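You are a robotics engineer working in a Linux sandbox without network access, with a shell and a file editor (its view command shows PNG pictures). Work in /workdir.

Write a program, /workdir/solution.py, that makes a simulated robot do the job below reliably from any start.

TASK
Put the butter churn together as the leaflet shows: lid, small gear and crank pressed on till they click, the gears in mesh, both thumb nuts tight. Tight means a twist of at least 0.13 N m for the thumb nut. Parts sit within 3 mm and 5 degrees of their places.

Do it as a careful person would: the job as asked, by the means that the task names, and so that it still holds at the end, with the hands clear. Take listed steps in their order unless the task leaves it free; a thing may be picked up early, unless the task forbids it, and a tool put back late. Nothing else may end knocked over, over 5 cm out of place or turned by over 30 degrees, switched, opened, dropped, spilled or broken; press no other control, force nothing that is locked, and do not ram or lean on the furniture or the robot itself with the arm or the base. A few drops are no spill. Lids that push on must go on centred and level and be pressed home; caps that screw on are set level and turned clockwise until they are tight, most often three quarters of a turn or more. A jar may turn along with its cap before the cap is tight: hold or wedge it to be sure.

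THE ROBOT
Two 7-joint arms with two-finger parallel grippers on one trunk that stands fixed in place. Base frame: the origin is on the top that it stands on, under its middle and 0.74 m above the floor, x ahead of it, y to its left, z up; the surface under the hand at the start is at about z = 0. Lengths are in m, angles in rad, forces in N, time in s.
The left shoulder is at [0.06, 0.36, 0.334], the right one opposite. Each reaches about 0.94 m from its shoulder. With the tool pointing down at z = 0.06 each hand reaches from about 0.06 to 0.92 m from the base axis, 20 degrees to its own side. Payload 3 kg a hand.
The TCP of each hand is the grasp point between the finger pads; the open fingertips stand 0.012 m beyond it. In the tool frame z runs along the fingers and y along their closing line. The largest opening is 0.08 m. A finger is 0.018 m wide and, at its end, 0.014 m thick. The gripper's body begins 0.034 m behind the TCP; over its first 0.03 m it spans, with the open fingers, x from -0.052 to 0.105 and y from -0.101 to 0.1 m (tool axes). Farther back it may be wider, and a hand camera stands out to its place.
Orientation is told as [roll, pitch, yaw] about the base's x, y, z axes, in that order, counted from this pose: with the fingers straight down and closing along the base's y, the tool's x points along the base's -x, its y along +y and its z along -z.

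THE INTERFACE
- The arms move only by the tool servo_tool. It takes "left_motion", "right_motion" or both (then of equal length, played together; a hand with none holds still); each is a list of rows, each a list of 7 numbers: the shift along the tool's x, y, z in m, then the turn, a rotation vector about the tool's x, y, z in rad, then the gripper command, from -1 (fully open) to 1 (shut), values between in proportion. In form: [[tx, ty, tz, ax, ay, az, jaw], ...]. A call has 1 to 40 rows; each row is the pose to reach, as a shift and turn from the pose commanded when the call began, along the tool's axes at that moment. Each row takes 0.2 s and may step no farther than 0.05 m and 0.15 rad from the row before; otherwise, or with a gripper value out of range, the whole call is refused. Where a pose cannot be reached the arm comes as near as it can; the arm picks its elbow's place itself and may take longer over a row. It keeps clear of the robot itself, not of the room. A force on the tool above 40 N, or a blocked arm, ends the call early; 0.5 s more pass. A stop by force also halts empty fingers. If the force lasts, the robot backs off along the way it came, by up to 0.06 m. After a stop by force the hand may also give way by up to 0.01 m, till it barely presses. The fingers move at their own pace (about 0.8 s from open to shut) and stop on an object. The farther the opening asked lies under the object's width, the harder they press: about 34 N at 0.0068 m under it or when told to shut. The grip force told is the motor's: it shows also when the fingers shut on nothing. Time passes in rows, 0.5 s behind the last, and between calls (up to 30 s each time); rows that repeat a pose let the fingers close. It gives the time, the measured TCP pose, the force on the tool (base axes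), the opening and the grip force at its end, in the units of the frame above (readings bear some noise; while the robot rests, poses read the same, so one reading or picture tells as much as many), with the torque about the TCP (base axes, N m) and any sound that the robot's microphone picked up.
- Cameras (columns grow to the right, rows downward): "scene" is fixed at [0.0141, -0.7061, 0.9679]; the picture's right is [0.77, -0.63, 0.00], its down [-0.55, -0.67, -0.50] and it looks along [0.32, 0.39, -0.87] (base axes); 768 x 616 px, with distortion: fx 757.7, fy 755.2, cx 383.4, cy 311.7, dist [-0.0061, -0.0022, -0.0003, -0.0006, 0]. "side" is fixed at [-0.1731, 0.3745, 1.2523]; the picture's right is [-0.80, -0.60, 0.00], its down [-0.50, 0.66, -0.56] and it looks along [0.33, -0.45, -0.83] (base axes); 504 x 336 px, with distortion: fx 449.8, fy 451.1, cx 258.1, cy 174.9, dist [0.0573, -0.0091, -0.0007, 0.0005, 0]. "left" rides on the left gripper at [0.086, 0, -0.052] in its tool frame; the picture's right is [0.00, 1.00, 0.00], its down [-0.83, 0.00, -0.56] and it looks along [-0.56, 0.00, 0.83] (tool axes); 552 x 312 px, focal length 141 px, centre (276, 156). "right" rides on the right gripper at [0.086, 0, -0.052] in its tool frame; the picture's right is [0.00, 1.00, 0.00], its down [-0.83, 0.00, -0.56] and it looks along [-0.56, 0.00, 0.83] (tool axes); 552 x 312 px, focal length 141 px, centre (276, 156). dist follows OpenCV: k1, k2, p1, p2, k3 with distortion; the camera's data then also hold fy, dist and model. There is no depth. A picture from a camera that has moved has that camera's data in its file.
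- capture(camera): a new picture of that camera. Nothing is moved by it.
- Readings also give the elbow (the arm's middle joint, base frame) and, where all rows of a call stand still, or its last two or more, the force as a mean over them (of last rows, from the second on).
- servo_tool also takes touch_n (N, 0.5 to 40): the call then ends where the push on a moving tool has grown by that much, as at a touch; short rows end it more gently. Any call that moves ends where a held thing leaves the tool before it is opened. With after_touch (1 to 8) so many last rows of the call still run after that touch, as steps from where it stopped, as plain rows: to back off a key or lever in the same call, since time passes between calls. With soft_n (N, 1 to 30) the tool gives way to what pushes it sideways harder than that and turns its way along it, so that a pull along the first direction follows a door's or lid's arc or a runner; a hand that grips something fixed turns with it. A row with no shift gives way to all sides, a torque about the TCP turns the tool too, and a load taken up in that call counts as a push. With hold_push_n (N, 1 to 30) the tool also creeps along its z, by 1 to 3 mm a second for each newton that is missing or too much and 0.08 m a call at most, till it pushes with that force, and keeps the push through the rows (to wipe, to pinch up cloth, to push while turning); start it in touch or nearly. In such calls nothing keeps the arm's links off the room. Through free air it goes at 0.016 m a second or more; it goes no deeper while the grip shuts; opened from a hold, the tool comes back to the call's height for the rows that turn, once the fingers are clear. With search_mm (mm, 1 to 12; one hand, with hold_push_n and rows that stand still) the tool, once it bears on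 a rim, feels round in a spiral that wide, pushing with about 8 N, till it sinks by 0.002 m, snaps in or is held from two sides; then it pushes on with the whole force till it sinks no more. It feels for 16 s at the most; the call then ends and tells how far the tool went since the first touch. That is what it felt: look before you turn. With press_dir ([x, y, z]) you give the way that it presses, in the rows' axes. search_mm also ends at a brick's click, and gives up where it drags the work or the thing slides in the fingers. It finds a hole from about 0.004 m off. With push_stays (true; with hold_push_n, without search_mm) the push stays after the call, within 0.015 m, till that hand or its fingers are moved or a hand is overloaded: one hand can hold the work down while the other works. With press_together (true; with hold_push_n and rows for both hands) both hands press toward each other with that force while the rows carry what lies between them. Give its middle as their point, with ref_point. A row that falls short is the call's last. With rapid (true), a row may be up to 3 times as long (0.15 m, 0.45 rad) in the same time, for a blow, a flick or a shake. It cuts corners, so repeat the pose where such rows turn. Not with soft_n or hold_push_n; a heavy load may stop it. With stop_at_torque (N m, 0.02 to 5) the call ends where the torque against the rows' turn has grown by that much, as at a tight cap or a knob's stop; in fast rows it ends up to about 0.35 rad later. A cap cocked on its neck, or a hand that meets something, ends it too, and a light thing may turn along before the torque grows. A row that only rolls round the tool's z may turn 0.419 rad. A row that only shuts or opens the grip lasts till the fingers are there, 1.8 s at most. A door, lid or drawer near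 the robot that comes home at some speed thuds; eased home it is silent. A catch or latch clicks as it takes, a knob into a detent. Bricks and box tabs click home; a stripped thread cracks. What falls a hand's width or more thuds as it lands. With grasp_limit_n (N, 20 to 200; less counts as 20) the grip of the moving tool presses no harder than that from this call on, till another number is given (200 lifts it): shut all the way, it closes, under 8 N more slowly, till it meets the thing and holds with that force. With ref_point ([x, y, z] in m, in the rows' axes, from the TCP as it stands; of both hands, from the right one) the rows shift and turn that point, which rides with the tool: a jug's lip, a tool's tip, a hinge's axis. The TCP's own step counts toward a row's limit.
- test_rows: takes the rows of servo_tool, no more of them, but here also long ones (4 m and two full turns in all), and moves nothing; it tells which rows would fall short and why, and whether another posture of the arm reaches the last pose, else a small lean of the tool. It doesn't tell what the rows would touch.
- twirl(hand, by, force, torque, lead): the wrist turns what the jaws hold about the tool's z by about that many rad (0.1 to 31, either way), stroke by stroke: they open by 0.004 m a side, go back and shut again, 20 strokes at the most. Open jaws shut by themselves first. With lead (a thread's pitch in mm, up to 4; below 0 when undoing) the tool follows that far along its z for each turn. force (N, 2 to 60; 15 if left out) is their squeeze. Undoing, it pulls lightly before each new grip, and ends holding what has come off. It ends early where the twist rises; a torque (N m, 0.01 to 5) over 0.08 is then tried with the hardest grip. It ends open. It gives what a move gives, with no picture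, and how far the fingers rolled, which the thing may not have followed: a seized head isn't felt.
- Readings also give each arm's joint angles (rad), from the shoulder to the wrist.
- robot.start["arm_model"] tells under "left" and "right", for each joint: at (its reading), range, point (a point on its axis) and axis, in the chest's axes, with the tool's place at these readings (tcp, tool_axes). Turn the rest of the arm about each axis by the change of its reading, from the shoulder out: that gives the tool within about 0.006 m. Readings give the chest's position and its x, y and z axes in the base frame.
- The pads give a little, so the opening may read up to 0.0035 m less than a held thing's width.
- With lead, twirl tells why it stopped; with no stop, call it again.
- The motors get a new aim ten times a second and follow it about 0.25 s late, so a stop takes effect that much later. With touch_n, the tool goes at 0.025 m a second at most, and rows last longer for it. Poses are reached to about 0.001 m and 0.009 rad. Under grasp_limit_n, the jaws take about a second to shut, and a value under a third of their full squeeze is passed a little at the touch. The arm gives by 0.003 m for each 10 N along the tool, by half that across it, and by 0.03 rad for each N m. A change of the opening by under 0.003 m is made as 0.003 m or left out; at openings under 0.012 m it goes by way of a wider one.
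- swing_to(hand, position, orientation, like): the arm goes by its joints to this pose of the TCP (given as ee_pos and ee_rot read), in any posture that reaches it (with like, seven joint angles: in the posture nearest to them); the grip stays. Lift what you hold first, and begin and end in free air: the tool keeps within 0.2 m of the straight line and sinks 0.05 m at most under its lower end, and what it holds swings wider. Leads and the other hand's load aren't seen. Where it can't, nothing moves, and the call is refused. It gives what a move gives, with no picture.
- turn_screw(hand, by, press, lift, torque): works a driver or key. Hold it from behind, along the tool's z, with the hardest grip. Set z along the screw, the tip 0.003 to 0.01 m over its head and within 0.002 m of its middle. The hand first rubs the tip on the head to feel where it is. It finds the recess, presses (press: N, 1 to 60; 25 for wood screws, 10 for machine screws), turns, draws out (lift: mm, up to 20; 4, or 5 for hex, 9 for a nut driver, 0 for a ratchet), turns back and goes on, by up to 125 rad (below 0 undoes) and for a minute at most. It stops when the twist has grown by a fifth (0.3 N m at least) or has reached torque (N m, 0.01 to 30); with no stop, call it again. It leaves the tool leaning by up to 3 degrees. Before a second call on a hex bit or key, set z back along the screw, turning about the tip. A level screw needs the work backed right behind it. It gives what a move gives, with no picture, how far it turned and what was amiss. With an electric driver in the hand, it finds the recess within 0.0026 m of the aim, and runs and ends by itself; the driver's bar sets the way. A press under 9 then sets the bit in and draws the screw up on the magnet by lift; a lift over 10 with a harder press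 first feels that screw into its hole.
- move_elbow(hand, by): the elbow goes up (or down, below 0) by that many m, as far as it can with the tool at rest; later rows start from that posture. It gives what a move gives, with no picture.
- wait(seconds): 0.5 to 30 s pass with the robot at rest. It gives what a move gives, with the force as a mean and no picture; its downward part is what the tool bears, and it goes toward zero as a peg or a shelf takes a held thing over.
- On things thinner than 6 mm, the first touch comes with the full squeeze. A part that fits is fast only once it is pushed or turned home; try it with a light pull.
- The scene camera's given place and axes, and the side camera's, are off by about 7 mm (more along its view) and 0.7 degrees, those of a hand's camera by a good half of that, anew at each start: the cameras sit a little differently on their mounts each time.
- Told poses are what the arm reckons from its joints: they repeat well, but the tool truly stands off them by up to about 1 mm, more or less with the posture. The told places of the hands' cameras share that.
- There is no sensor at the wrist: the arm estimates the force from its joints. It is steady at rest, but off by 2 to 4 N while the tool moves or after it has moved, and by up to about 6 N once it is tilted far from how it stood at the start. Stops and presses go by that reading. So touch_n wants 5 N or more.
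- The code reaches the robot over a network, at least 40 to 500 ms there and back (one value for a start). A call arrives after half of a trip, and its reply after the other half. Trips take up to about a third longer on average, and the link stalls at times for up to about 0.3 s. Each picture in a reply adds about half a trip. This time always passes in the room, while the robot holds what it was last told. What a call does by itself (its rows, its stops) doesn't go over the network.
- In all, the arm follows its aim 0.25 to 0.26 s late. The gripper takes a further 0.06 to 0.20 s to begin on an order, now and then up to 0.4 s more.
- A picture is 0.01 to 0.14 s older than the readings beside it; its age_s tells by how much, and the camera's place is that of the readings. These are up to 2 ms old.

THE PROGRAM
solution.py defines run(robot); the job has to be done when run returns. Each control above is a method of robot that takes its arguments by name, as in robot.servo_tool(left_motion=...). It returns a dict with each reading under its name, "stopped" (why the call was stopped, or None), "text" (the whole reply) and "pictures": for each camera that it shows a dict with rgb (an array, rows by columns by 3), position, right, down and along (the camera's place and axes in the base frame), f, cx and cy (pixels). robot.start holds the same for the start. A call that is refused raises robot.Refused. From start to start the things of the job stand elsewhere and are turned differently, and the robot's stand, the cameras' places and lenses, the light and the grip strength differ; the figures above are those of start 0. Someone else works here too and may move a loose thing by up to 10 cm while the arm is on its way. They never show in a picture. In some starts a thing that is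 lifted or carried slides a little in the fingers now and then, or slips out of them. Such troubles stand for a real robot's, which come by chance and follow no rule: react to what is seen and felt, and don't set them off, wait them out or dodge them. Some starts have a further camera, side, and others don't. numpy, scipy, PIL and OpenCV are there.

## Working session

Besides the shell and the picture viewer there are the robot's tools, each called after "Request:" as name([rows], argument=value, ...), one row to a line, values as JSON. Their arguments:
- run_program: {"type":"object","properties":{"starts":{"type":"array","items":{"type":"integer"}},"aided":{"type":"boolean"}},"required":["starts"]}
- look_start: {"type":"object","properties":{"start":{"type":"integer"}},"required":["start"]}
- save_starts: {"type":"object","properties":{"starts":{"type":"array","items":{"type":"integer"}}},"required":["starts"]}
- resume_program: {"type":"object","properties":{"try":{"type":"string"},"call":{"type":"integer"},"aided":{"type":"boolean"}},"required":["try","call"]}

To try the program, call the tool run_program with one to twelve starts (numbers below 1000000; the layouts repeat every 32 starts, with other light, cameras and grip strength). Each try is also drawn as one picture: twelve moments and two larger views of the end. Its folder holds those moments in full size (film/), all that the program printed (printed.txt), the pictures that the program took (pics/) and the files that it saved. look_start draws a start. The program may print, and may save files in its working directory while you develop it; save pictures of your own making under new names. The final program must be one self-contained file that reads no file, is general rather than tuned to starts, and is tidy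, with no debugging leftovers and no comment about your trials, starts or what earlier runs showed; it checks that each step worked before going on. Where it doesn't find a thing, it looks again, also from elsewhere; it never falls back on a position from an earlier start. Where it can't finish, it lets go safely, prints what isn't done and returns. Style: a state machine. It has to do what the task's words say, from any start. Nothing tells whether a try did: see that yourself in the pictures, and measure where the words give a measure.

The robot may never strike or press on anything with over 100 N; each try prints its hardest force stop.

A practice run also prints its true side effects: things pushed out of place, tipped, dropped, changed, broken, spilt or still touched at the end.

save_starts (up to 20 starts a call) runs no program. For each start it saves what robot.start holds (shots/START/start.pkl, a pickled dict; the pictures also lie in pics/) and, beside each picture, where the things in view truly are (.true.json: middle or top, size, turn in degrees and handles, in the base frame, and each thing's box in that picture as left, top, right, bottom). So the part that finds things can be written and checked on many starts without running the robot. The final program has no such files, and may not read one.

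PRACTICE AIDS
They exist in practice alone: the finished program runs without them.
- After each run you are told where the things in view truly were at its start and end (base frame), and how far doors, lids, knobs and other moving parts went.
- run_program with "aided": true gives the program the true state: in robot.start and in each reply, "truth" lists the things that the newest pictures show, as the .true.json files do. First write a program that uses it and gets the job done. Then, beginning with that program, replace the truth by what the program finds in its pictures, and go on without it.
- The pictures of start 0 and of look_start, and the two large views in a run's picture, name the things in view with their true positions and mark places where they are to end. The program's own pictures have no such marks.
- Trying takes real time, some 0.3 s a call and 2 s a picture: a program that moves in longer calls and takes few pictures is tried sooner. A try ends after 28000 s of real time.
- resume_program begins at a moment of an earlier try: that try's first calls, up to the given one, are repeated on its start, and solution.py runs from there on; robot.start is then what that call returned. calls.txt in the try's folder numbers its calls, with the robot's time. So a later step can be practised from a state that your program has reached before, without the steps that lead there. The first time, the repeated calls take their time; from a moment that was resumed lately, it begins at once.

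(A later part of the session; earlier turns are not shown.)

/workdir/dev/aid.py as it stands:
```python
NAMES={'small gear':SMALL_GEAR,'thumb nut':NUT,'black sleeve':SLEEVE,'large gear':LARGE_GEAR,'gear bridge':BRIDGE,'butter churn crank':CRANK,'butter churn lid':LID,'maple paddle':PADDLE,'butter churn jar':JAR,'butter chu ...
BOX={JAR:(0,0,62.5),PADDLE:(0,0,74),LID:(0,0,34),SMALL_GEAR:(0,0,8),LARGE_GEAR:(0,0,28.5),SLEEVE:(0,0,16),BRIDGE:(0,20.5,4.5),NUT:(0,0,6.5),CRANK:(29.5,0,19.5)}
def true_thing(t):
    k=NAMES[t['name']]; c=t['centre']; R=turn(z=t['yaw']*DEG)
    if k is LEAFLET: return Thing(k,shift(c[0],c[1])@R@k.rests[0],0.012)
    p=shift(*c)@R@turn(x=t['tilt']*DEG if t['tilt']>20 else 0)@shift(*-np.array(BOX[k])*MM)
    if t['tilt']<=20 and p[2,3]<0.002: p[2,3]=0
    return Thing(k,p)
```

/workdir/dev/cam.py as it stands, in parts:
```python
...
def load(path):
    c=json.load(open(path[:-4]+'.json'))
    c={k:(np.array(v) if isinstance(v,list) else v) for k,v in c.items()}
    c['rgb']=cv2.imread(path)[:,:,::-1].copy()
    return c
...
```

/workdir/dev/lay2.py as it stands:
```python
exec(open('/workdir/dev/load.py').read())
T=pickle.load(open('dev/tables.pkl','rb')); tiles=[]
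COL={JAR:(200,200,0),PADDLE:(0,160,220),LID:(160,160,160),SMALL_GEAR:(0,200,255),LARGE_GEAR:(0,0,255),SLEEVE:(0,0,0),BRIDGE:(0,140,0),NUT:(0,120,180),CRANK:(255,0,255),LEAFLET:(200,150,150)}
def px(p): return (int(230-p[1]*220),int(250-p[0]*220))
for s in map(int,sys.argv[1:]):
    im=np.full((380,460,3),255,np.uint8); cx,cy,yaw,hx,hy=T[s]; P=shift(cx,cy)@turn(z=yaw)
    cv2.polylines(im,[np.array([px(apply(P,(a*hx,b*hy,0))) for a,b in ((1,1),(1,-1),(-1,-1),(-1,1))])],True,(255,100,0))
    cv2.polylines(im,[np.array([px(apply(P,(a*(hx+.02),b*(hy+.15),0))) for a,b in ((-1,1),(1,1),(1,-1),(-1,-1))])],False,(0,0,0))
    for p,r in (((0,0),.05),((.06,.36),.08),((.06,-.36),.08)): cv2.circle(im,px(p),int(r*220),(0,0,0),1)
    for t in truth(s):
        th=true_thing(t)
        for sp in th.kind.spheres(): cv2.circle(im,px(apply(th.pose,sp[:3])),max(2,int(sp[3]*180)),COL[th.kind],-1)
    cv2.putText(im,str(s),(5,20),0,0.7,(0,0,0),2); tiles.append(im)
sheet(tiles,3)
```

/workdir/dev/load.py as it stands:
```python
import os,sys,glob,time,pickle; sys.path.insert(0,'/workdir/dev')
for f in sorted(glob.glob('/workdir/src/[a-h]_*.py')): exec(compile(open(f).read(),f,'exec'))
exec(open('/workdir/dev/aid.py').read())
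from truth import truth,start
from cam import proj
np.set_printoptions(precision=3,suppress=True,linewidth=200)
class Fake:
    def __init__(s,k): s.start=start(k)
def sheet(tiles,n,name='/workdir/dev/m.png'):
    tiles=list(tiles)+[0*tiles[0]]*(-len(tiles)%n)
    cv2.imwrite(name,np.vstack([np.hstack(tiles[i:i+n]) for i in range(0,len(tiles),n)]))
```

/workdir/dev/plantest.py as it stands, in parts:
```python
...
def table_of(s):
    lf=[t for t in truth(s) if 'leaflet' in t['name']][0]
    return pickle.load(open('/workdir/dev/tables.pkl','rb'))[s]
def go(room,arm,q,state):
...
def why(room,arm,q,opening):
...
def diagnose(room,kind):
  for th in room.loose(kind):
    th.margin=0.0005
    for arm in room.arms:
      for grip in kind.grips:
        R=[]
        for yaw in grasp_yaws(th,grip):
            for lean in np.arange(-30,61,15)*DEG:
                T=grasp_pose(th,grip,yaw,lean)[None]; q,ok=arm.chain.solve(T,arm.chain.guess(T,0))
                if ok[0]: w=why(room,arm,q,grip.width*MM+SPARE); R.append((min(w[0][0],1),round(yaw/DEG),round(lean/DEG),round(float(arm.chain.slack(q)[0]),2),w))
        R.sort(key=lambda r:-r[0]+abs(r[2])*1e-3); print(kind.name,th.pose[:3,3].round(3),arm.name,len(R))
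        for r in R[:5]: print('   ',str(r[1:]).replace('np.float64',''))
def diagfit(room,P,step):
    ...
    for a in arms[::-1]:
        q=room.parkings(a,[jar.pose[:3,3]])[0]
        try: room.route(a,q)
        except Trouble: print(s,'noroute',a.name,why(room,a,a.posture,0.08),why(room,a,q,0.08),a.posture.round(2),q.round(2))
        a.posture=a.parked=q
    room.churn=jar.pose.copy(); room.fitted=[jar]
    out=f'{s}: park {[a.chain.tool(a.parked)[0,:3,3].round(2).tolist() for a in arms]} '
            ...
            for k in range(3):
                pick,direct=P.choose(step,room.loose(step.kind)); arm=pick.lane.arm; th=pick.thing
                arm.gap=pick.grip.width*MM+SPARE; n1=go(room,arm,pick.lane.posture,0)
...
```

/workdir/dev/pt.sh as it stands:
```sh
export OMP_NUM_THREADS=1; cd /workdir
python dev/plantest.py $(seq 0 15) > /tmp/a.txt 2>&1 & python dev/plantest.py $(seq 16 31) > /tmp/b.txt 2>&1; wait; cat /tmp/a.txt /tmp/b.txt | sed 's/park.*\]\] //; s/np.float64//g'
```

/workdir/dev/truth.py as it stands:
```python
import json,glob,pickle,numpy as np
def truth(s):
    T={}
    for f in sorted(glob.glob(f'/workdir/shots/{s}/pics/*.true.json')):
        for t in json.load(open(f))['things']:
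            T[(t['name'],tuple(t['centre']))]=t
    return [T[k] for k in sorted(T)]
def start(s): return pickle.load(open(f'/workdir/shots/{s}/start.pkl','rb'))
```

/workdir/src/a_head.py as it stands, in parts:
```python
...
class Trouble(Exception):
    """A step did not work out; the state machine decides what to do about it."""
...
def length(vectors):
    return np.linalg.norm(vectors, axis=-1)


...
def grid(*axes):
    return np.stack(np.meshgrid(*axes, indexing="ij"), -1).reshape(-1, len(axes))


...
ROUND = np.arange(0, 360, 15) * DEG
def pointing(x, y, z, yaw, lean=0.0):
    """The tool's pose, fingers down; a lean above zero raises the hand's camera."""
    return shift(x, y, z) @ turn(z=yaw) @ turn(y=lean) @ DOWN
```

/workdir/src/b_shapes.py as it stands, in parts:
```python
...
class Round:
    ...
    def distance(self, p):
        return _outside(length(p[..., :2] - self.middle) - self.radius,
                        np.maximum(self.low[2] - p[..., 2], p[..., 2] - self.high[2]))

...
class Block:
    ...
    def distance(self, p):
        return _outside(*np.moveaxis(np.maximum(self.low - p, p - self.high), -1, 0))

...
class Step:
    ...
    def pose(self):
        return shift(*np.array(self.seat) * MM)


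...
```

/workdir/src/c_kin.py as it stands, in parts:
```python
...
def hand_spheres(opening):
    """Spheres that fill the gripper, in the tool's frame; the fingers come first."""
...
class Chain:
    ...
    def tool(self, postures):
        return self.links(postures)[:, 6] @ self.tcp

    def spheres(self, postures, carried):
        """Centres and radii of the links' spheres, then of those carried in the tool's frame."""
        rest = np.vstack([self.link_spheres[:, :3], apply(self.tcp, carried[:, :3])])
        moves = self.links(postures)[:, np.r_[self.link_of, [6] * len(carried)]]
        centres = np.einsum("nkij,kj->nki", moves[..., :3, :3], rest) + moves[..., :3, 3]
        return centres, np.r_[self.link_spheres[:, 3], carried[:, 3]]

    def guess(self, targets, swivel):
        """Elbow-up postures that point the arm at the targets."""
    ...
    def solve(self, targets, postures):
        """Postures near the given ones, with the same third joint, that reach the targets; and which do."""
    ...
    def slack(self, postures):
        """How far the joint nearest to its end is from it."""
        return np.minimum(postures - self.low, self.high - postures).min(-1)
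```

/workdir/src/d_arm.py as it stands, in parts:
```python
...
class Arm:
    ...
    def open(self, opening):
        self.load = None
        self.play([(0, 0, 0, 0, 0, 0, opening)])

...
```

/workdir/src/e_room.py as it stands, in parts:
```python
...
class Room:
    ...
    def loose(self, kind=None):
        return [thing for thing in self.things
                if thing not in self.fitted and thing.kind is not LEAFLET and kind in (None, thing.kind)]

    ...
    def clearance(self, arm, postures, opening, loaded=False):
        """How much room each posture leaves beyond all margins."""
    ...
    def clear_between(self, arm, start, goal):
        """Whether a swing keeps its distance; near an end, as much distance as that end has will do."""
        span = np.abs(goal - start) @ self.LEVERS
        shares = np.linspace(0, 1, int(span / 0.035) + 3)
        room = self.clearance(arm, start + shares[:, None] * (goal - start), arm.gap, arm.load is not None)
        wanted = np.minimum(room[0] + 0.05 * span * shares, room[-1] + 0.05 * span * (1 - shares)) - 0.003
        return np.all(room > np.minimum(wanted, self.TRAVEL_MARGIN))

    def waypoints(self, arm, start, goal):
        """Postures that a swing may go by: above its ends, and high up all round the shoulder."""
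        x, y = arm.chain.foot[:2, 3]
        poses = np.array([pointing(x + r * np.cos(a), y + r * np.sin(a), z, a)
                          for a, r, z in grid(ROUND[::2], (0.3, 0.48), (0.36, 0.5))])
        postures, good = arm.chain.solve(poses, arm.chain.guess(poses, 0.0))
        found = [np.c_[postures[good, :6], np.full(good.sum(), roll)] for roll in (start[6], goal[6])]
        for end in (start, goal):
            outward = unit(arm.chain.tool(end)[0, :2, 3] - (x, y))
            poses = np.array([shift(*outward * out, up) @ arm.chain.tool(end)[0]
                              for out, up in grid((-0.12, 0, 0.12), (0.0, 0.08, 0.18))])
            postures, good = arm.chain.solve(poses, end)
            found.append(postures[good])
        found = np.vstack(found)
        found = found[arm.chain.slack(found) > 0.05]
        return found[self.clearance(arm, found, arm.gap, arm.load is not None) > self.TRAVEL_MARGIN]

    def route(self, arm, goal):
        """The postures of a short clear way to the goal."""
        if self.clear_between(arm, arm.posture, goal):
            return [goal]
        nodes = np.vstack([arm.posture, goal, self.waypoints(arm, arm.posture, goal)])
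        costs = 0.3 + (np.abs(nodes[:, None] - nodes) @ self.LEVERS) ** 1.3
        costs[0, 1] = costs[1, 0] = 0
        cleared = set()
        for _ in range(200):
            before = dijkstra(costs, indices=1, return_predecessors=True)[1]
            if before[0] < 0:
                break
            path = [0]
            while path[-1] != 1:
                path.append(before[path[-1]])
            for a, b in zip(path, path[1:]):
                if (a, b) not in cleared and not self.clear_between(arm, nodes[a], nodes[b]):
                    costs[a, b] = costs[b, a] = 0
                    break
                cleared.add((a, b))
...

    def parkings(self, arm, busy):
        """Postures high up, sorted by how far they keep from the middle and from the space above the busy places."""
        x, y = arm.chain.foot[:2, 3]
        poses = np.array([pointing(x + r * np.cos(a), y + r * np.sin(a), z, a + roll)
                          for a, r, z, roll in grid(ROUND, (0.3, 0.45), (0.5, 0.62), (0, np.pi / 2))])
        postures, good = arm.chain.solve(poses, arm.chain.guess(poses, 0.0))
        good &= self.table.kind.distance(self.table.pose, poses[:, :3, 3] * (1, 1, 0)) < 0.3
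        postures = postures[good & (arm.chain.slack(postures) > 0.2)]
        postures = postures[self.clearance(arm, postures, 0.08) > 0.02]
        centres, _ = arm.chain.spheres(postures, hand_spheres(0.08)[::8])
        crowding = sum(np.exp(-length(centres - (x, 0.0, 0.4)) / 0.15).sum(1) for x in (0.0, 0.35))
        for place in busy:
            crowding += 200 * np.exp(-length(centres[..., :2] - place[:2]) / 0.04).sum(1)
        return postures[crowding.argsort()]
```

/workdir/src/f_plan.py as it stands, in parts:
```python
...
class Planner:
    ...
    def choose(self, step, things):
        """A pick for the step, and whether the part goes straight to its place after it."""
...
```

View /workdir/dev/m.png

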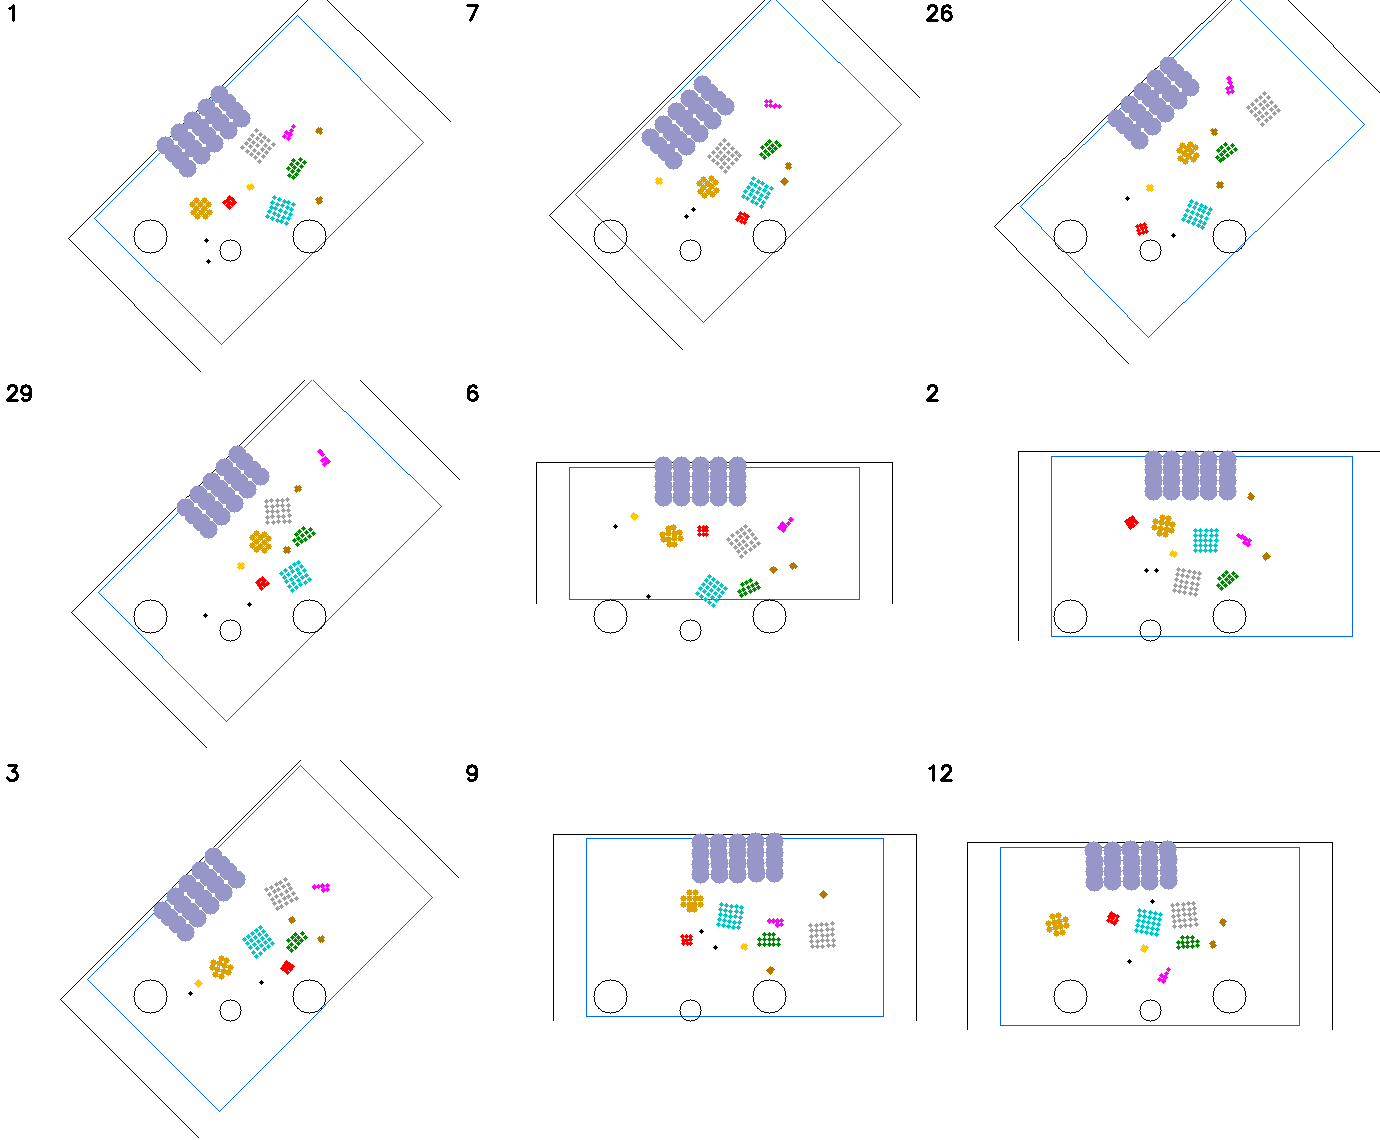

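```bash
cd /workdir && export OMP_NUM_THREADS=1 && python - <<'E'
import pickle
T=pickle.load(open('dev/tables.pkl','rb')); print({k:[round(x,2) for x in v] for k,v in T.items() if k in (5,6,7,8)})
s=open('dev/plantest.py').read()
a=s.index("        q=room.parkings"); b=s.index("        a.posture=a.parked=q")
s=s[:a]+'''        Q=room.parkings(a,[jar.pose[:3,3]])
        for k,q in enumerate(Q):
            try: room.route(a,q); break
            except Trouble: pass
        else: print(s,'no parking',a.name,len(Q),why(room,a,a.posture,0.08)); q=a.posture
        if os.environ.get('WHY'): print(a.name,'parks',k,len(Q),q.round(2))
'''+s[b:]
open('dev/plantest.py','w').write(s)
E
WHY=2 python dev/plantest.py 1 7 26 29 | cut -c1-200
```

```text
{5: [0.41, 0.06, np.float64(0.0), 0.38, 0.68], 6: [0.44, -0.11, np.float64(0.0), 0.3, 0.66], 7: [0.41, -0.22, np.float64(0.79), 0.41, 0.64], 8: [0.34, -0.16, np.float64(0.0), 0.4, 0.67]}
right parks 0 118 [ 2.36 -0.8   0.    2.34  0.    1.6  -1.57]
left parks 2 46 [ 0.26 -0.66  0.    1.93 -0.    1.87  1.57]
churn [ 0.179 -0.23   0.   ]
fit left
    (-170, 0, [(((-25.4), 'other', 86), 1.01), (((-25.8), 'other', 76), 1.1)])
    (-170, 0.5, [(((-25.4), 'other', 86), 1.02), (((-25.8), 'other', 76), 1.1)])
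    (-170, -0.5, [(((-25.3), 'other', 86), 1.01), (((-25.8), 'other', 76), 1.02)])
    (-170, 0, [(((-25.4), 'other', 86), 1.01), (((-25.8), 'other', 76), 1.1)])
fit right
    (160, 0, [((-999, 'ik', 0), 0.0), ((-999, 'ik', 0), 0.0)])
    (160, 0.5, [((-999, 'ik', 0), 0.0), ((-999, 'ik', 0), 0.0)])
    (160, -0.5, [((-999, 'ik', 0), 0.0), ((-999, 'ik', 0), 0.0)])
    (175, 0, [((-999, 'ik', 0), 0.0), ((-999, 'ik', 0), 0.0)])
1: park [[0.35, 0.28, 0.62], [-0.15, -0.15, 0.5]] FAIL no arm can take the paddle 9s
right parks 0 117 [ 1.57 -0.66  0.    1.93 -0.    1.87 -1.57]
7 no parking left 0 [(np.float64(53.4), 'wall1', 2), (np.float64(58.1), 'wall0', 16), (np.float64(86.9), 'leaflet', 26)]
left parks 0 0 [ 0.59  0.48  0.08  1.33 -0.04  1.33  0.67]
noroute left [(np.float64(34.0), 'wall1', 6), (np.float64(64.0), 'other', 12), (np.float64(138.9), 'wall0', 2)] [(np.float64(4.4), 'other', 10), (np.float64(33.7), 'wall1', 0), (np.float64(50.8), 'ped
churn [ 0.261 -0.306  0.   ]
fit left
    (165, 0, [(((2.8), 'jar', 18), 1.07), (((3.1), 'other', 76), 1.23)])
    (165, 0.5, [(((2.8), 'jar', 18), 1.0), (((3.1), 'other', 76), 1.17)])
    (-120, 0, [(((2.8), 'jar', 19), 1.07), (((2.8), 'other', 70), 1.23)])
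    (-120, 0.5, [(((2.8), 'jar', 19), 1.0), (((2.8), 'other', 70), 1.17)])
fit right
    (150, 0, [((-999, 'ik', 0), 0.0), ((-999, 'ik', 0), 0.0)])
    (150, 0.5, [((-999, 'ik', 0), 0.0), ((-999, 'ik', 0), 0.0)])
    (150, -0.5, [((-999, 'ik', 0), 0.0), ((-999, 'ik', 0), 0.0)])
    (165, 0, [((-999, 'ik', 0), 0.0), ((-999, 'ik', 0), 0.0)])
7: park [[0.62, -0.06, 0.36], [0.06, -0.06, 0.62]] FAIL no clear way for the left arm 3s
right parks 0 114 [ 2.36 -0.8   0.    2.34 -0.    1.6  -1.57]
left parks 6 26 [ 0.52 -0.24  0.    1.58  0.    1.8   1.57]
churn [ 0.161 -0.215  0.   ]
fit left
    (-83, 0, [(((-22.9), 'other', 86), 0.94), (((-24.1), 'other', 77), 1.03)])
    (-83, 0.5, [(((-22.9), 'other', 86), 0.95), (((-24.1), 'other', 77), 1.03)])
    (-83, -0.5, [(((-22.9), 'other', 86), 0.95), (((-24.1), 'other', 77), 0.99)])
    (-83, 0, [(((-22.9), 'other', 86), 0.94), (((-24.1), 'other', 77), 1.03)])
fit right
    (157, 0, [((-999, 'ik', 0), 0.0), ((-999, 'ik', 0), 0.0)])
    (157, 0.5, [((-999, 'ik', 0), 0.0), ((-999, 'ik', 0), 0.0)])
    (157, -0.5, [((-999, 'ik', 0), 0.0), ((-999, 'ik', 0), 0.0)])
    (172, 0, [((-999, 'ik', 0), 0.0), ((-999, 'ik', 0), 0.0)])
26: park [[0.45, 0.13, 0.62], [-0.15, -0.15, 0.5]] FAIL no arm can take the paddle 21s
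right parks 0 109 [ 1.57 -0.66  0.    1.93 -0.    1.87 -1.57]
left parks 2 25 [ 0.26 -0.66  0.    1.93  0.    1.87  1.57]
churn [ 0.244 -0.298  0.   ]
fit left
    (-118, 0.5, [(((-2.2), 'other', 86), 1.04), (((-4.7), 'other', 77), 1.22)])
    (-118, 0.5, [(((-2.2), 'other', 86), 1.04), (((-4.7), 'other', 77), 1.22)])
    (-118, 0, [(((-2.1), 'other', 86), 1.1), (((-5.2), 'other', 10), 1.27)])
    (-118, 0, [(((-2.1), 'other', 86), 1.1), (((-5.2), 'other', 10), 1.27)])
fit right
    (122, 0, [((-999, 'ik', 0), 0.0), ((-999, 'ik', 0), 0.0)])
    (122, 0.5, [((-999, 'ik', 0), 0.0), ((-999, 'ik', 0), 0.0)])
    (122, -0.5, [((-999, 'ik', 0), 0.0), ((-999, 'ik', 0), 0.0)])
    (137, 0, [((-999, 'ik', 0), 0.0), ((-999, 'ik', 0), 0.0)])
29: park [[0.35, 0.28, 0.62], [0.06, -0.06, 0.62]] FAIL no arm can take the paddle 11s
```

```bash
cd /workdir && export OMP_NUM_THREADS=1 && python - <<'E'
import pickle
T=pickle.load(open('dev/tables.pkl','rb')); T[6]=(0.35,-0.11,0.0,0.39,0.66); pickle.dump(T,open('dev/tables.pkl','wb'))
s=open('src/e_room.py').read()
s=s.replace("* (1, 1, 0)) < 0.3","* (1, 1, 0)) < 0.4")
s=s.replace("""        crowding = sum(np.exp(-length(centres - (x, 0.0, 0.4)) / 0.15).sum(1) for x in (0.0, 0.35))
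        for place in busy:
            crowding += 200 * np.exp(-length(centres[..., :2] - place[:2]) / 0.04).sum(1)
""","""        crowding = sum(np.exp(-length(centres - (x, 0.0, 0.5)) / 0.15).sum(1) for x in (0.0, 0.35))
        for place in busy:
            crowding += 500 * np.exp(-length(centres[..., :2] - place[:2]).min(1) / 0.03)
""")
open('src/e_room.py','w').write(s)
E
WHY=2 python dev/plantest.py 1 7 26 29 | cut -c1-250
```

```text
right parks 0 134 [-1.57 -0.24  0.    1.58  0.    1.8  -1.57]
left parks 2 48 [ 0.26 -0.66  0.    1.93 -0.    1.87  1.57]
churn [ 0.179 -0.23   0.   ]
fit left
    (-162, 0, [(((-3.7), 'other', 85), 1.16), (((-4.7), 'other', 76), 1.2)])
    (-162, 0.5, [(((-3.7), 'other', 85), 1.17), (((-4.7), 'other', 76), 1.21)])
    (-162, -0.5, [(((-3.7), 'other', 85), 1.07), (((-4.7), 'other', 76), 1.08)])
    (-162, 0, [(((-3.7), 'other', 85), 1.16), (((-4.7), 'other', 76), 1.2)])
fit right
    (-42, 0, [((-999, 'ik', 0), 0.0), ((-999, 'ik', 0), 0.0)])
    (-42, 0.5, [((-999, 'ik', 0), 0.0), ((-999, 'ik', 0), 0.0)])
    (-42, -0.5, [((-999, 'ik', 0), 0.0), ((-999, 'ik', 0), 0.0)])
    (-27, 0, [((-999, 'ik', 0), 0.0), ((-999, 'ik', 0), 0.0)])
1: park [[0.35, 0.28, 0.62], [0.06, -0.81, 0.62]] padR~(0,-0) padL lidL smaL larL FAIL no arm can take the sleeve 9s
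right parks 0 133 [-2.09 -0.24  0.    1.58 -0.    1.8  -1.57]
7 no parking left 0 [(np.float64(53.4), 'wall1', 2), (np.float64(58.1), 'wall0', 16), (np.float64(86.9), 'leaflet', 26)]
left parks 0 0 [ 0.59  0.48  0.08  1.33 -0.04  1.33  0.67]
noroute left [(np.float64(8.7), 'other', 76), (np.float64(33.7), 'wall1', 0), (np.float64(64.9), 'pedR', 76)] [(np.float64(16.2), 'leaflet', 48), (np.float64(35.7), 'wall1', 6), (np.float64(80.2), 'pedL', 13)] [ 1.28  0.51  0.    1.51  0.    1.12 -2.
churn [ 0.261 -0.306  0.   ]
fit left
    (-15, 0, [(((7.9), 'paddle', 18), 1.06), (((15.7), 'other', 82), 1.06)])
    (-15, 0.5, [(((7.9), 'paddle', 18), 0.84), (((15.7), 'other', 82), 0.86)])
    (-15, -0.5, [(((7.9), 'paddle', 18), 1.03), (((12.1), 'wall1', 0), 1.07)])
    (75, 0, [(((7.9), 'paddle', 19), -0.05), (((16.4), 'lid', 26), -0.05)])
fit right
    (-60, 0, [((-999, 'ik', 0), 0.0), ((-999, 'ik', 0), 0.0)])
    (-60, 0.5, [((-999, 'ik', 0), 0.0), ((-999, 'ik', 0), 0.0)])
    (-60, -0.5, [((-999, 'ik', 0), 0.0), ((-999, 'ik', 0), 0.0)])
    (-45, 0, [((-999, 'ik', 0), 0.0), ((-999, 'ik', 0), 0.0)])
7: park [[0.62, -0.06, 0.36], [-0.17, -0.75, 0.62]] padL lidL FAIL no clear way for the left arm 3s
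right parks 0 130 [-1.57 -0.24  0.    1.58 -0.    1.8  -1.57]
left parks 6 28 [ 0.52 -0.24  0.    1.58  0.    1.8   1.57]
26: park [[0.45, 0.13, 0.62], [0.06, -0.81, 0.62]] padL lidR~(0,-0) lidL<1,2> smaL larL sleL<1,2> sleR~(0,-0) sleL briL<2,2> thuL[0.8]<2,2> thuR~(0,-0) thuL[1.6]<1,2> craR~(-15,56) craL  13s
right parks 0 125 [-2.09 -0.24  0.    1.58 -0.    1.8  -1.57]
left parks 2 39 [ 0.26 -0.66  0.    1.93  0.    1.87  1.57]
29: park [[0.35, 0.28, 0.62], [-0.17, -0.75, 0.62]] padL lidL smaL larL sleL<1,2> sleR~(-15,-15)<4,2> sleL briL thuL[1.3] thuR~(0,-0) thuL[2.1] craR~(-30,51) craL  11s
```

```bash
cd /workdir && export OMP_NUM_THREADS=1 && python - <<'E'
s=open('src/e_room.py').read()
s=s.replace("grid(ROUND[::2], (0.3, 0.48), (0.36, 0.5))","grid(ROUND, (0.33, 0.48, 0.62), (0.34, 0.48))")
s=s.replace("grid(ROUND, (0.3, 0.45), (0.5, 0.62), (0, np.pi / 2))","grid(ROUND, (0.3, 0.42, 0.54), (0.45, 0.62), (0, np.pi / 2))")
s=s.replace("self.clearance(arm, postures, 0.08) > 0.02]","self.clearance(arm, postures, 0.08) > self.TRAVEL_MARGIN]")
s=s.replace("""            crowding += 500 * np.exp(-length(centres[..., :2] - place[:2]).min(1) / 0.03)
""","""            crowding += 500 * np.exp(-length(centres - (*place[:2], 0.36)).min(1) / 0.03)
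""")
open('src/e_room.py','w').write(s)
E
bash dev/pt.sh | cut -c1-330
```

```text
0: padL lidL smaR~(0,-0) smaL larR~(0,-0) larL sleL sleL briR~(15,15) briL thuR~(0,-0) thuL[4.7] thuR~(0,-0) thuL[3.9] craR~(-30,51) craL  6s
1: FAIL no arm can take the paddle 10s
noroute left [((29.4), 'wall1', 16), ((229.7), 'mast', 7), ((242.9), 'wall0', 70)] [((5.1), 'other', 87), ((12.5), 'lid', 70), ((16.2), 'jar', 70)] [-0.26 -0.33  0.    1.67 -0.    1.8   1.57] [ 1.24  1.27  0.    0.86 -0.98  0.65 -1.66]
2: padL lidL smaL larL sleL sleL briL~(-15,-15)<1,2> briL<1,2> thuR[5.2] thuR[5.2]<2,1> FAIL no clear way for the left arm 5s
noroute left [((35.7), 'other', 48), ((94.6), 'pedR', 48), ((114.2), 'lid', 27)] [((8.2), 'mast', 14), ((166.6), 'wall1', 0), ((214.5), 'wall0', 0)] [1.17 0.76 0.   1.1  0.1  1.52 0.37] [ 2.43  0.05  0.    2.19 -0.12  1.14 -0.38]
3: padL lidL smaR larL sleL sleR~(-15,-15) sleR FAIL no clear way for the left arm 9s
4: padL lidR smaR larL sleL sleL briR thuR[5.2] thuR~(-15,-15) thuR[5.0] craR~(-30,51) craR  3s
5: padL<3,1> lidL smaR larR sleR sleL~(15,15)<2,3> sleL<2,1> briL~(15,15)<1,2> briL<3,1> thuL[5.0] thuL~(30,30) thuL[5.0]<2,2> craL~(-30,51)<1,2> craL<2,1>  10s
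6: padL lidL smaL larL sleL sleR~(-15,-15)<4,1> sleR FAIL no arm can take the bridge 2s
noroute left [((13.0), 'other', 79), ((18.0), 'wall1', 0), ((43.4), 'pedR', 79)] [((10.9), 'other', 76), ((19.2), 'wall1', 0), ((37.7), 'pedR', 76)] [ 1.56 -0.08  0.    2.46 -0.25  0.54 -2.43] [ 1.53 -0.01  0.    2.3   0.    0.86 -1.09]
7: padL lidL smaL<3,2> larL~(-15,-15)<2,1> larL<1,2> sleL<1,2> sleL<2,1> briL~(15,15)<1,3> FAIL no clear way for the left arm 3s
8: padL lidL smaR<2,1> larL sleL sleL briL thuR[3.7] thuR~(-15,-15) thuR[5.2] craR~(-30,51) craR  3s
9: padL lidR smaL larL sleL sleL briL thuR[3.9]<2,1> FAIL no arm can take the thumb nut 2s
10: padL lidR~(0,-0) FAIL no clear way for the right arm 2s
11: padL lidR~(0,-0) lidL smaL larL sleL sleL briL thuR~(0,-0)<2,1> thuL[3.9] thuR~(-15,-15) thuL[3.9] craR~(45,-36) craR  4s
noroute right [((127.1), 'wall2', 16), ((225.0), 'mast', 0), ((272.1), 'floor', 0)] [((80.5), 'other', 76), ((119.4), 'large gear', 48), ((139.8), 'lid', 34)] [-2.62  0.07  0.    1.23  0.    1.85 -1.57] [ 1.23 -0.11  0.    2.39  0.    0.87 -0.08]
12: padL lidL smaL larL FAIL no clear way for the right arm 8s
13: padL lidR~(0,-0) lidL smaL larR~(0,-0) larL sleL sleL~(-15,-15) sleL briR~(0,-0) briL thuR~(0,-0) thuL[5.0] thuL~(30,30)<1,2> thuL[3.9] craR~(-30,51) craR  8s
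14: padL lidR smaR~(45,45) smaR larR sleL sleL briL~(-15,-15)<1,2> briL<1,2> thuR[3.9] thuR~(-15,-15) thuR[5.2] craR~(-30,51) craR  3s
15: padL lidL smaR<4,1> larR sleL sleL briL thuR[5.2]<3,1> thuL~(-15,-15)<1,2> thuL[5.2] FAIL no arm can take the crank 6s
16: padL lidR smaL larL sleL sleL briL thuR[5.2] thuR~(30,30) thuR[5.2]<2,1> craR~(-15,56)<1,3> craR  3s
17: padL lidR smaL larL sleL sleL briL~(-15,-15)<1,2> briL thuR~(30,30) thuR[5.5]<2,1> thuR~(30,30) thuR[5.5]<2,1> craR~(45,-36) craR<2,1>  4s
18: padL lidR~(0,-0) lidL smaL larL sleL sleR~(30,30) sleL briL~(-15,-15) briL thuR~(0,-0) thuL[4.2] thuR~(15,15) thuL[4.2] craR~(45,-36) craL  11s
noroute right [((117.2), 'wall2', 16), ((225.0), 'mast', 0), ((271.4), 'thumb nut', 0)] [((53.4), 'other', 16), ((88.3), 'pedL', 16), ((131.7), 'mast', 9)] [-2.62 -0.07  0.    1.85  0.    1.36 -1.57] [ 1.17  1.02  0.    0.69  0.25  1.34 -1.23]
19: padL lidL smaL FAIL no clear way for the right arm 12s
20: padR lidR smaL~(15,15)<1,2> smaL larL sleL sleR~(-15,-15) sleL briL thuL[5.0] thuR~(0,-0) thuL[5.0] craR~(-30,51) craR  7s
noroute right [((6.0), 'other', 70), ((37.5), 'pedL', 70), ((64.2), 'mast', 15)] [((28.9), 'mast', 17), ((167.2), 'lid', 0), ((175.7), 'jar', 0)] [ 1.49  0.01  0.    2.23 -0.    0.9  -1.13] [ 2.28 -0.03  0.    2.33 -0.    0.84 -0.44]
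21: padR~(0,-0) padL lidL smaL FAIL no clear way for the right arm 9s
22: padL lidR smaR larL sleL sleR~(-15,-15) sleR briR thuR[5.2] thuR[5.0] craR~(-30,51) craR  10s
23: padL lidR<2,1> smaR larR sleL sleR<4,1> briL thuL~(15,15)<1,2> thuL[5.0] thuL~(-15,-15) thuL[5.2] craR~(-30,51)<3,1> craR  4s
24: padL lidR smaL larL sleL sleL briL thuL[3.9] thuR[5.5] craR~(-15,56)<1,2> craR  2s
25: padL lidR~(0,-0) lidL smaL larL sleL sleL briL<2,2> thuR~(30,30) thuL[4.5] thuR~(45,45) thuL[4.5] craR~(-30,51)<1,2> craL  4s
26: padL lidR~(0,-0) lidL smaL FAIL no arm can take the large gear 6s
27: padL lidR~(0,-0) lidL smaL larL sleL sleL briR~(30,30) briL thuL[5.0] thuR~(30,30) thuL[5.0] craR~(-30,51) craL  4s
28: padL~(15,15) padL lidL smaR larR sleL sleL briL~(15,15)<1,3> briL<2,2> thuL[5.0] thuL[5.2]<2,1> craR~(-30,31) craR<2,2>  19s
29: padL lidL smaL larL<2,1> sleL<2,2> sleR~(-15,-15)<4,2> sleL briL thuL[1.8] thuR~(0,-0) thuL[4.7] craR~(-30,51) craL  7s
30: padL lidL smaL larL sleL<1,2> sleL<2,1> briR~(0,-0) briL thuR~(0,-0) thuL[2.1] thuR~(0,-0) thuL[5.0] craR~(30,-31) craL  10s
31: padL lidL smaL larL sleL sleL briL thuR~(0,-0) thuL[4.2] thuR~(0,-0) thuL[4.2] craR~(45,-36) craR  4s
```

```bash
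cd /workdir && export OMP_NUM_THREADS=1 && python - <<'E'
s=open('src/e_room.py').read()
a=s.index("    def waypoints"); b=s.index("    def parkings")
s=s[:a]+'''    def waypoints(self, arm, start, goal):
        """Free postures that a swing may go by, high up all round the shoulder or near its ends; least detour first."""
        x, y = arm.chain.foot[:2, 3]
        poses = np.array([pointing(x + r * np.cos(a), y + r * np.sin(a), z, a)
                          for a, r, z in grid(ROUND, (0.33, 0.48, 0.62), (0.34, 0.48))])
        postures, good = arm.chain.solve(poses, arm.chain.guess(poses, 0.0))
        found = [np.c_[postures[good, :6], np.full(good.sum(), roll)] for roll in (start[6], goal[6])]
        scatter = np.random.default_rng(0).normal(size=(300, 7)) * np.linspace(0.1, 0.6, 300)[:, None]
        found = np.vstack(found + [start + scatter, goal + scatter])
        found = found[(arm.chain.slack(found) > 0.05) & (arm.chain.tool(found)[:, 2, 2] < -0.5)]
        found = found[self.clearance(arm, found, arm.gap, arm.load is not None) > self.TRAVEL_MARGIN]
        detours = [(np.abs(found - end) @ self.LEVERS) ** 2 for end in (start, goal)]
        return found[np.argsort(sum(detours))]

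    def route(self, arm, goal):
        """The postures of a clear way to the goal. Two trees of ways grow from its ends till they meet."""
        if self.clear_between(arm, arm.posture, goal):
            return [goal]
        trees = [[arm.posture]], [[goal]]
        waypoints = self.waypoints(arm, arm.posture, goal)
        for node in np.vstack([waypoints[:400], waypoints[::-3]]):
            ways = []
            for tree in trees:
                nearest = sorted(tree[1:], key=lambda way: np.abs(way[-1] - node) @ self.LEVERS)[:1]
                ways += [way + [node] for way in tree[:1] + nearest if self.clear_between(arm, way[-1], node)][:1]
                tree += ways[-1:] if ways and ways[-1][0] is tree[0][0] else []
            if len(ways) == 2:
                return self.shorten(arm, ways[0] + ways[1][-2::-1])
        raise Trouble(f"no clear way for the {arm.name} arm")

    def shorten(self, arm, way):
        """What is needed of a way, without its first posture."""
        far = next(k for k in range(len(way) - 1, 0, -1) if k == 1 or self.clear_between(arm, way[0], way[k]))
        return [way[far]] + (self.shorten(arm, way[far:]) if far < len(way) - 1 else [])

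'''+s[b:]
s=s.replace("crowding += 500 *","crowding += 3000 *")
a=s.index("    def parkings")
s=s[:a]+'''    def park(self, arm, busy):
        """Chooses a high posture for the arm that keeps away from the middle and from the space above a busy place."""
        x, y = arm.chain.foot[:2, 3]
        poses = np.array([pointing(x + r * np.cos(a), y + r * np.sin(a), z, a + roll)
                          for a, r, z, roll in grid(ROUND, (0.3, 0.42, 0.54), (0.45, 0.62), (0, np.pi / 2))])
        postures, good = arm.chain.solve(poses, arm.chain.guess(poses, 0.0))
        good &= self.table.kind.distance(self.table.pose, poses[:, :3, 3] * (1, 1, 0)) < 0.4
        postures = postures[good & (arm.chain.slack(postures) > 0.2)]
        postures = postures[self.clearance(arm, postures, 0.08) > self.TRAVEL_MARGIN]
        centres, _ = arm.chain.spheres(postures, hand_spheres(0.08)[::8])
        crowding = sum(np.exp(-length(centres - (x, 0.0, 0.5)) / 0.15).sum(1) for x in (0.0, 0.35))
        crowding += 3000 * np.exp(-length(centres - (*busy[:2], 0.36)).min(1) / 0.03)
        crowding += 0.1 * np.abs(postures[:, 0])
        for posture in postures[crowding.argsort()]:
            if self.clear_between(arm, np.r_[0, posture[1:]], posture):
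                arm.parked = posture
                return
'''
open('src/e_room.py','w').write(s)
s=open('dev/plantest.py').read()
a=s.index("        Q=room.parkings"); b=s.index(" room.churn=jar.pose.copy()")
s=s[:a]+'''        room.park(a,jar.pose[:3,3])
        try: room.route(a,a.parked)
        except Trouble: print(s,'no parking',a.name,why(room,a,a.posture,0.08),a.parked)
        if os.environ.get('WHY'): print(a.name,'parks',a.parked.round(2))
        a.posture=a.parked
   '''+s[b:]
s=s.replace("pick,direct=P.choose(step,room.loose(step.kind));","""
                for busy in [jar]+room.loose(step.kind):
                    for a in arms[::-1]: room.park(a,busy.pose[:3,3])
                    try: pick,direct=P.choose(step,room.loose(step.kind)); break
                    except Trouble: out+='!'
                else: raise Trouble('no arm can take '+step.kind.name)
               """)
open('dev/plantest.py','w').write(s)
E
bash dev/pt.sh | cut -c1-330
```

```text
0: padL lidL smaR~(0,-0) smaL larR~(0,-0) larL sleL sleL briR~(15,15) briL thuR~(0,-0) thuL[3.9] thuR~(0,-0) thuL[3.9] craR~(-30,51) craL  7s
noroute left [((37.4), 'wall0', 16), ((67.8), 'wall1', 9), ((223.5), 'mast', 0)] [((5.9), 'mast', 15), ((79.7), 'sleeve', 18), ((116.8), 'floor', 26)] [ 0.26 -0.66  0.    1.93 -0.    1.87  1.57] [ 2.35  0.15  0.    2.49 -0.    0.5   1.57]
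1: padR~(0,-0) padL<1,2> lidL smaL larL<1,2> sleR~(15,15)<2,4> FAIL no clear way for the left arm 25s
noroute left [((29.4), 'wall1', 16), ((229.7), 'mast', 7), ((242.9), 'wall0', 70)] [((5.1), 'other', 87), ((12.5), 'lid', 70), ((16.2), 'jar', 70)] [-0.26 -0.33  0.    1.67 -0.    1.8   1.57] [ 1.24  1.27  0.    0.86 -0.98  0.65 -1.66]
2: padL lidL smaL larL sleL sleL briL~(-15,-15)<1,2> briL<1,2> thuR[5.2] thuR[5.2]<2,1> FAIL no clear way for the left arm 14s
noroute left [((35.7), 'other', 48), ((94.6), 'pedR', 48), ((114.2), 'lid', 27)] [((8.2), 'mast', 14), ((166.6), 'wall1', 0), ((214.5), 'wall0', 0)] [1.17 0.76 0.   1.1  0.1  1.52 0.37] [ 2.43  0.05  0.    2.19 -0.12  1.14 -0.38]
3: padL lidL smaR larL sleL sleR~(-15,-15) sleR FAIL no clear way for the left arm 15s
4: padL lidR smaR larL sleL sleL briR thuR[5.2] thuR~(-15,-15) thuR[5.0] craR~(-30,51) craR  5s
5: padL lidL smaR larR sleR sleL~(15,15)<1,2> sleL<2,1> briL~(15,15)<1,2> briL<3,1> thuL[5.0] thuL~(30,30) thuL[5.0]<3,2> craL~(-30,51)<1,2> craL<2,1>  8s
6: padL lidL smaL larL sleL sleR~(-15,-15) sleR !!FAIL no arm can take bridge 5s
7: padL lidL smaL<2,2> larL~(-15,-15)<3,2> larL<2,2> sleL<1,2> sleL<2,1> briL~(15,15)<1,3> briL<4,3> thuR~(15,15) thuL[5.0] thuR~(30,30) thuL[3.9] craR~(-30,51) craL  11s
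8: padL lidL smaR larL sleL sleR briL thuR[3.7] thuR~(-15,-15) thuR[5.2] craR~(-30,51) craR  6s
9: padL lidR smaL larL sleL sleL briL thuR[3.9] !!FAIL no arm can take thumb nut 4s
10: padL lidR~(0,-0) lidL smaL larL sleL sleL briR~(-15,-15) briL thuR~(0,-0)<2,1> thuL[3.9] thuR~(-15,-15) thuL[5.0] craR~(-30,51)<1,2> craL  9s
11: padL lidR~(0,-0) lidL smaL larL sleL sleL briL thuR~(0,-0)<2,1> thuL[3.9] thuR~(-15,-15) thuL[3.9] craR~(45,-36) craR  9s
12: padL lidL smaL larL sleR !!FAIL no arm can take sleeve 3s
13: padL lidR~(0,-0) lidL smaL larR~(0,-0) larL sleL sleL~(-15,-15) sleL briR~(0,-0) briL thuR~(0,-0) thuL[5.0] thuL~(30,30)<1,2> thuL[3.9] craR~(-30,51) craR  9s
14: padL lidR smaL~(30,30)<1,3> smaL<1,2> larL sleL sleL briL~(-15,-15)<1,2> briL<1,2> thuR[3.9] thuR~(-15,-15) thuR[5.2] craR~(-30,51) craR  6s
15: padR lidR smaR larR sleL sleR briL<2,1> thuR[5.2] thuL~(30,30)<2,3> thuL[5.2]<2,1> !!FAIL no arm can take crank 15s
16: padL lidR smaL larL sleL sleL briL thuR[5.2] thuR~(30,30) thuR[5.2]<2,1> craR~(-15,56)<1,2> craR  6s
17: padL lidR smaL larL sleL sleL briL~(-15,-15)<1,2> briL thuR~(30,30) thuR[5.5]<2,1> thuR~(30,30) thuR[5.5]<2,1> craR~(45,-36) craR<2,1>  7s
18: padL lidR~(0,-0) lidL smaL larL sleL sleR~(30,30) sleL briL~(-15,-15) briL thuR~(0,-0) thuL[4.2] thuR~(15,15) thuL[4.2] craR~(45,-36) craL  9s
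19: padR lidL<2,1> smaR larR~(-15,-15)<1,2> larR sleR~(-15,-15) sleR sleR~(30,30)<1,2> sleR briL thuL[5.0] thuL~(-15,-15)<2,2> thuL[5.0]<2,1> craR~(-30,51) craR  10s
20: padR lidR smaL~(15,15)<1,3> smaL larL sleL sleR~(-15,-15) sleL briL thuL[5.0] thuR~(0,-0) thuL[5.0] craR~(-30,51) craR  10s
21: padR~(0,-0) padL lidL smaL larR~(0,-0)<1,5> FAIL no clear way for the right arm 33s
22: padL lidR smaR larL sleL sleR~(-15,-15) sleR briR thuR[5.2] thuR[5.0] craR~(-30,51) craR  6s
23: padL lidR smaR larR sleL sleR briL thuL~(15,15)<1,3> thuL[5.0]<1,2> thuL~(-15,-15)<1,2> thuL[5.2]<2,1> craR~(-30,51) craR  7s
24: padL lidR smaL larL sleL sleL briL thuL[3.9] thuR[5.5] craR~(-15,56)<1,2> craR  5s
25: padL lidR~(0,-0) lidL smaL larL sleL sleL briL<2,2> thuR~(30,30) thuL[4.5] thuR~(45,45) thuL[4.5] craR~(-30,51)<1,2> craL  8s
26: padL<1,2> lidR~(0,-0) lidL<1,2> smaL larL sleL sleR~(0,-0) sleL briL<2,2> thuL[2.1]<2,2> thuR~(0,-0) thuL[1.6] craR~(-15,56) craL  12s
27: padL lidR~(0,-0) lidL smaL larL sleL sleL briR~(30,30) briL thuL[5.0] thuR~(30,30) thuL[5.0] craR~(-30,51) craL  7s
28: padL~(15,15) padL lidL smaR larR sleL sleL briL~(15,15)<1,3> briL<2,2> thuL[5.0] thuL[5.2]<2,1> craR~(-30,31) craR<2,3>  6s
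29: padL lidL smaL larL sleL<2,2> sleR~(-15,-15)<2,2> sleL briL thuL[3.7] thuR~(0,-0) thuL[3.9] craR~(-30,51) craL  8s
30: padL lidL smaL larL sleL<1,2> sleL briR~(0,-0) briL thuR~(0,-0) thuL[5.0] thuR~(0,-0) thuL[3.9] craR~(30,-31) craL  8s
31: padL lidL smaL larL sleL sleL briL thuR~(0,-0) thuL[4.2] thuR~(0,-0) thuL[4.2] craR~(45,-36) craR  5s
```

```bash
cd /workdir && export OMP_NUM_THREADS=1 && sed -i 's/for r in R\[:5\]/for r in R[:3]/' dev/plantest.py && WHY=1 python dev/plantest.py 6 9 12 15 | grep -v parks | cut -c1-200; python dev/lay2.py 15 21 2 
```

```text
bridge [ 0.176 -0.274  0.   ] left 10
    (115, 15, 0.74, [((-40.8), 'lid', 17), ((-40.2), 'pedR', 61), ((-36.0), 'large gear', 17)])
    (-65, -15, 0.74, [((-40.9), 'lid', 17), ((-40.2), 'pedR', 34), ((-35.9), 'large gear', 17)])
    (-65, 0, 0.96, [((-44.6), 'pedR', 34), ((-4.6), 'lid', 17), ((1.8), 'floor', 27)])
bridge [ 0.176 -0.274  0.   ] left 14
    (25, 45, 0.9, [((-4.7), 'jar', 76), ((-2.2), 'large gear', 16), ((4.3), 'lid', 16)])
    (-155, 0, 0.96, [((-4.8), 'lid', 17), ((1.8), 'floor', 19), ((4.3), 'large gear', 17)])
    (25, 60, 0.82, [((-7.3), 'floor', 77), ((-4.0), 'jar', 69), ((5.7), 'bridge', 18)])
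bridge [ 0.176 -0.274  0.   ] right 8
    (-65, -15, 0.01, [((-40.2), 'pedR', 34), ((-5.5), 'jar', 79), ((3.3), 'floor', 27)])
    (115, 15, 0.01, [((-40.2), 'pedR', 61), ((3.3), 'floor', 18), ((5.5), 'bridge', 26)])
    (115, 45, 0.07, [((-40.5), 'lid', 85), ((-34.7), 'jar', 85), ((-33.4), 'sleeve', 85)])
bridge [ 0.176 -0.274  0.   ] right 4
    (25, 45, 0.2, [((-4.6), 'jar', 76), ((4.4), 'large gear', 16), ((4.4), 'floor', 26)])
    (-155, -30, 0.03, [((-5.2), 'jar', 70), ((4.2), 'floor', 19), ((5.7), 'bridge', 19)])
    (25, 30, 0.03, [((-5.2), 'jar', 76), ((4.2), 'floor', 26), ((5.4), 'pedR', 79)])
6: park [[0.58, 0.5, 0.62], [0.06, -0.78, 0.62]] padL lidL smaL larL sleL sleR~(-15,-15) sleR !!FAIL no arm can take bridge 3s
thumb nut [ 0.181 -0.366  0.   ] left 129
    (15, 45, 0.6, [((-3.6), 'pedR', 79), ((5.3), 'thumb nut', 18), ((5.6), 'floor', 26)])
    (0, 45, 0.42, [((-4.4), 'pedR', 79), ((4.0), 'lid', 16), ((5.4), 'thumb nut', 18)])
    (30, 45, 0.7, [((-8.5), 'pedR', 27), ((5.3), 'thumb nut', 18), ((5.6), 'floor', 26)])
thumb nut [ 0.181 -0.366  0.   ] right 26
    (15, 45, 0.06, [((-3.6), 'pedR', 79), ((5.4), 'thumb nut', 26), ((5.6), 'floor', 26)])
    (345, 45, 0.07, [((-4.0), 'pedR', 79), ((5.4), 'thumb nut', 18), ((5.6), 'floor', 18)])
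    (0, 45, 0.07, [((-4.4), 'pedR', 79), ((5.4), 'thumb nut', 26), ((5.6), 'floor', 26)])
9: park [[0.58, 0.5, 0.62], [0.06, -0.9, 0.62]] padL lidR smaL larL sleL sleL briL thuR[3.9] !!FAIL no arm can take thumb nut 4s
sleeve [ 0.494 -0.011  0.   ] left 164
    (135, 0, 0.43, [((-8.5), 'jar', 78), ((-6.3), 'lid', 78), ((-4.8), 'leaflet', 48)])
    (30, 30, 1.05, [((-9.5), 'leaflet', 34), ((-9.0), 'lid', 79), ((-3.4), 'jar', 79)])
    (45, 15, 0.97, [((-11.4), 'leaflet', 34), ((-10.7), 'jar', 60), ((-9.5), 'lid', 76)])
sleeve [ 0.494 -0.011  0.   ] right 164
    (135, 0, 0.87, [((-8.5), 'large gear', 16), ((-8.5), 'jar', 78), ((-6.3), 'lid', 78)])
    (30, 30, 0.96, [((-9.5), 'leaflet', 34), ((-9.0), 'lid', 79), ((-3.4), 'jar', 79)])
    (45, 15, 1.08, [((-11.3), 'leaflet', 34), ((-10.8), 'jar', 60), ((-9.6), 'lid', 76)])
12: park [[0.53, 0.63, 0.62], [0.53, -0.63, 0.62]] padL lidL smaL larL sleR !!FAIL no arm can take sleeve 3s
crank [ 0.293 -0.443  0.009] left 0
crank [ 0.293 -0.443  0.009] left 0
crank [ 0.293 -0.443  0.009] right 0
crank [ 0.293 -0.443  0.009] right 6
    (-194, -15, 0.04, [((5.9), 'crank', 27), ((7.6), 'floor', 27), ((43.0), 'pedR', 16)])
    (-14, 15, 0.04, [((5.9), 'crank', 18), ((7.6), 'floor', 18), ((40.2), 'pedR', 79)])
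    (-194, -30, 0.19, [((5.9), 'crank', 27), ((8.6), 'floor', 19), ((99.8), 'pedR', 13)])
15: park [[0.58, 0.5, 0.62], [0.33, -0.83, 0.62]] padR lidR smaR larR sleL sleR briL<2,1> thuR[5.2] thuL~(30,30)<2,3> thuL[5.2]<2,1> !!FAIL no arm can take crank 11s
```

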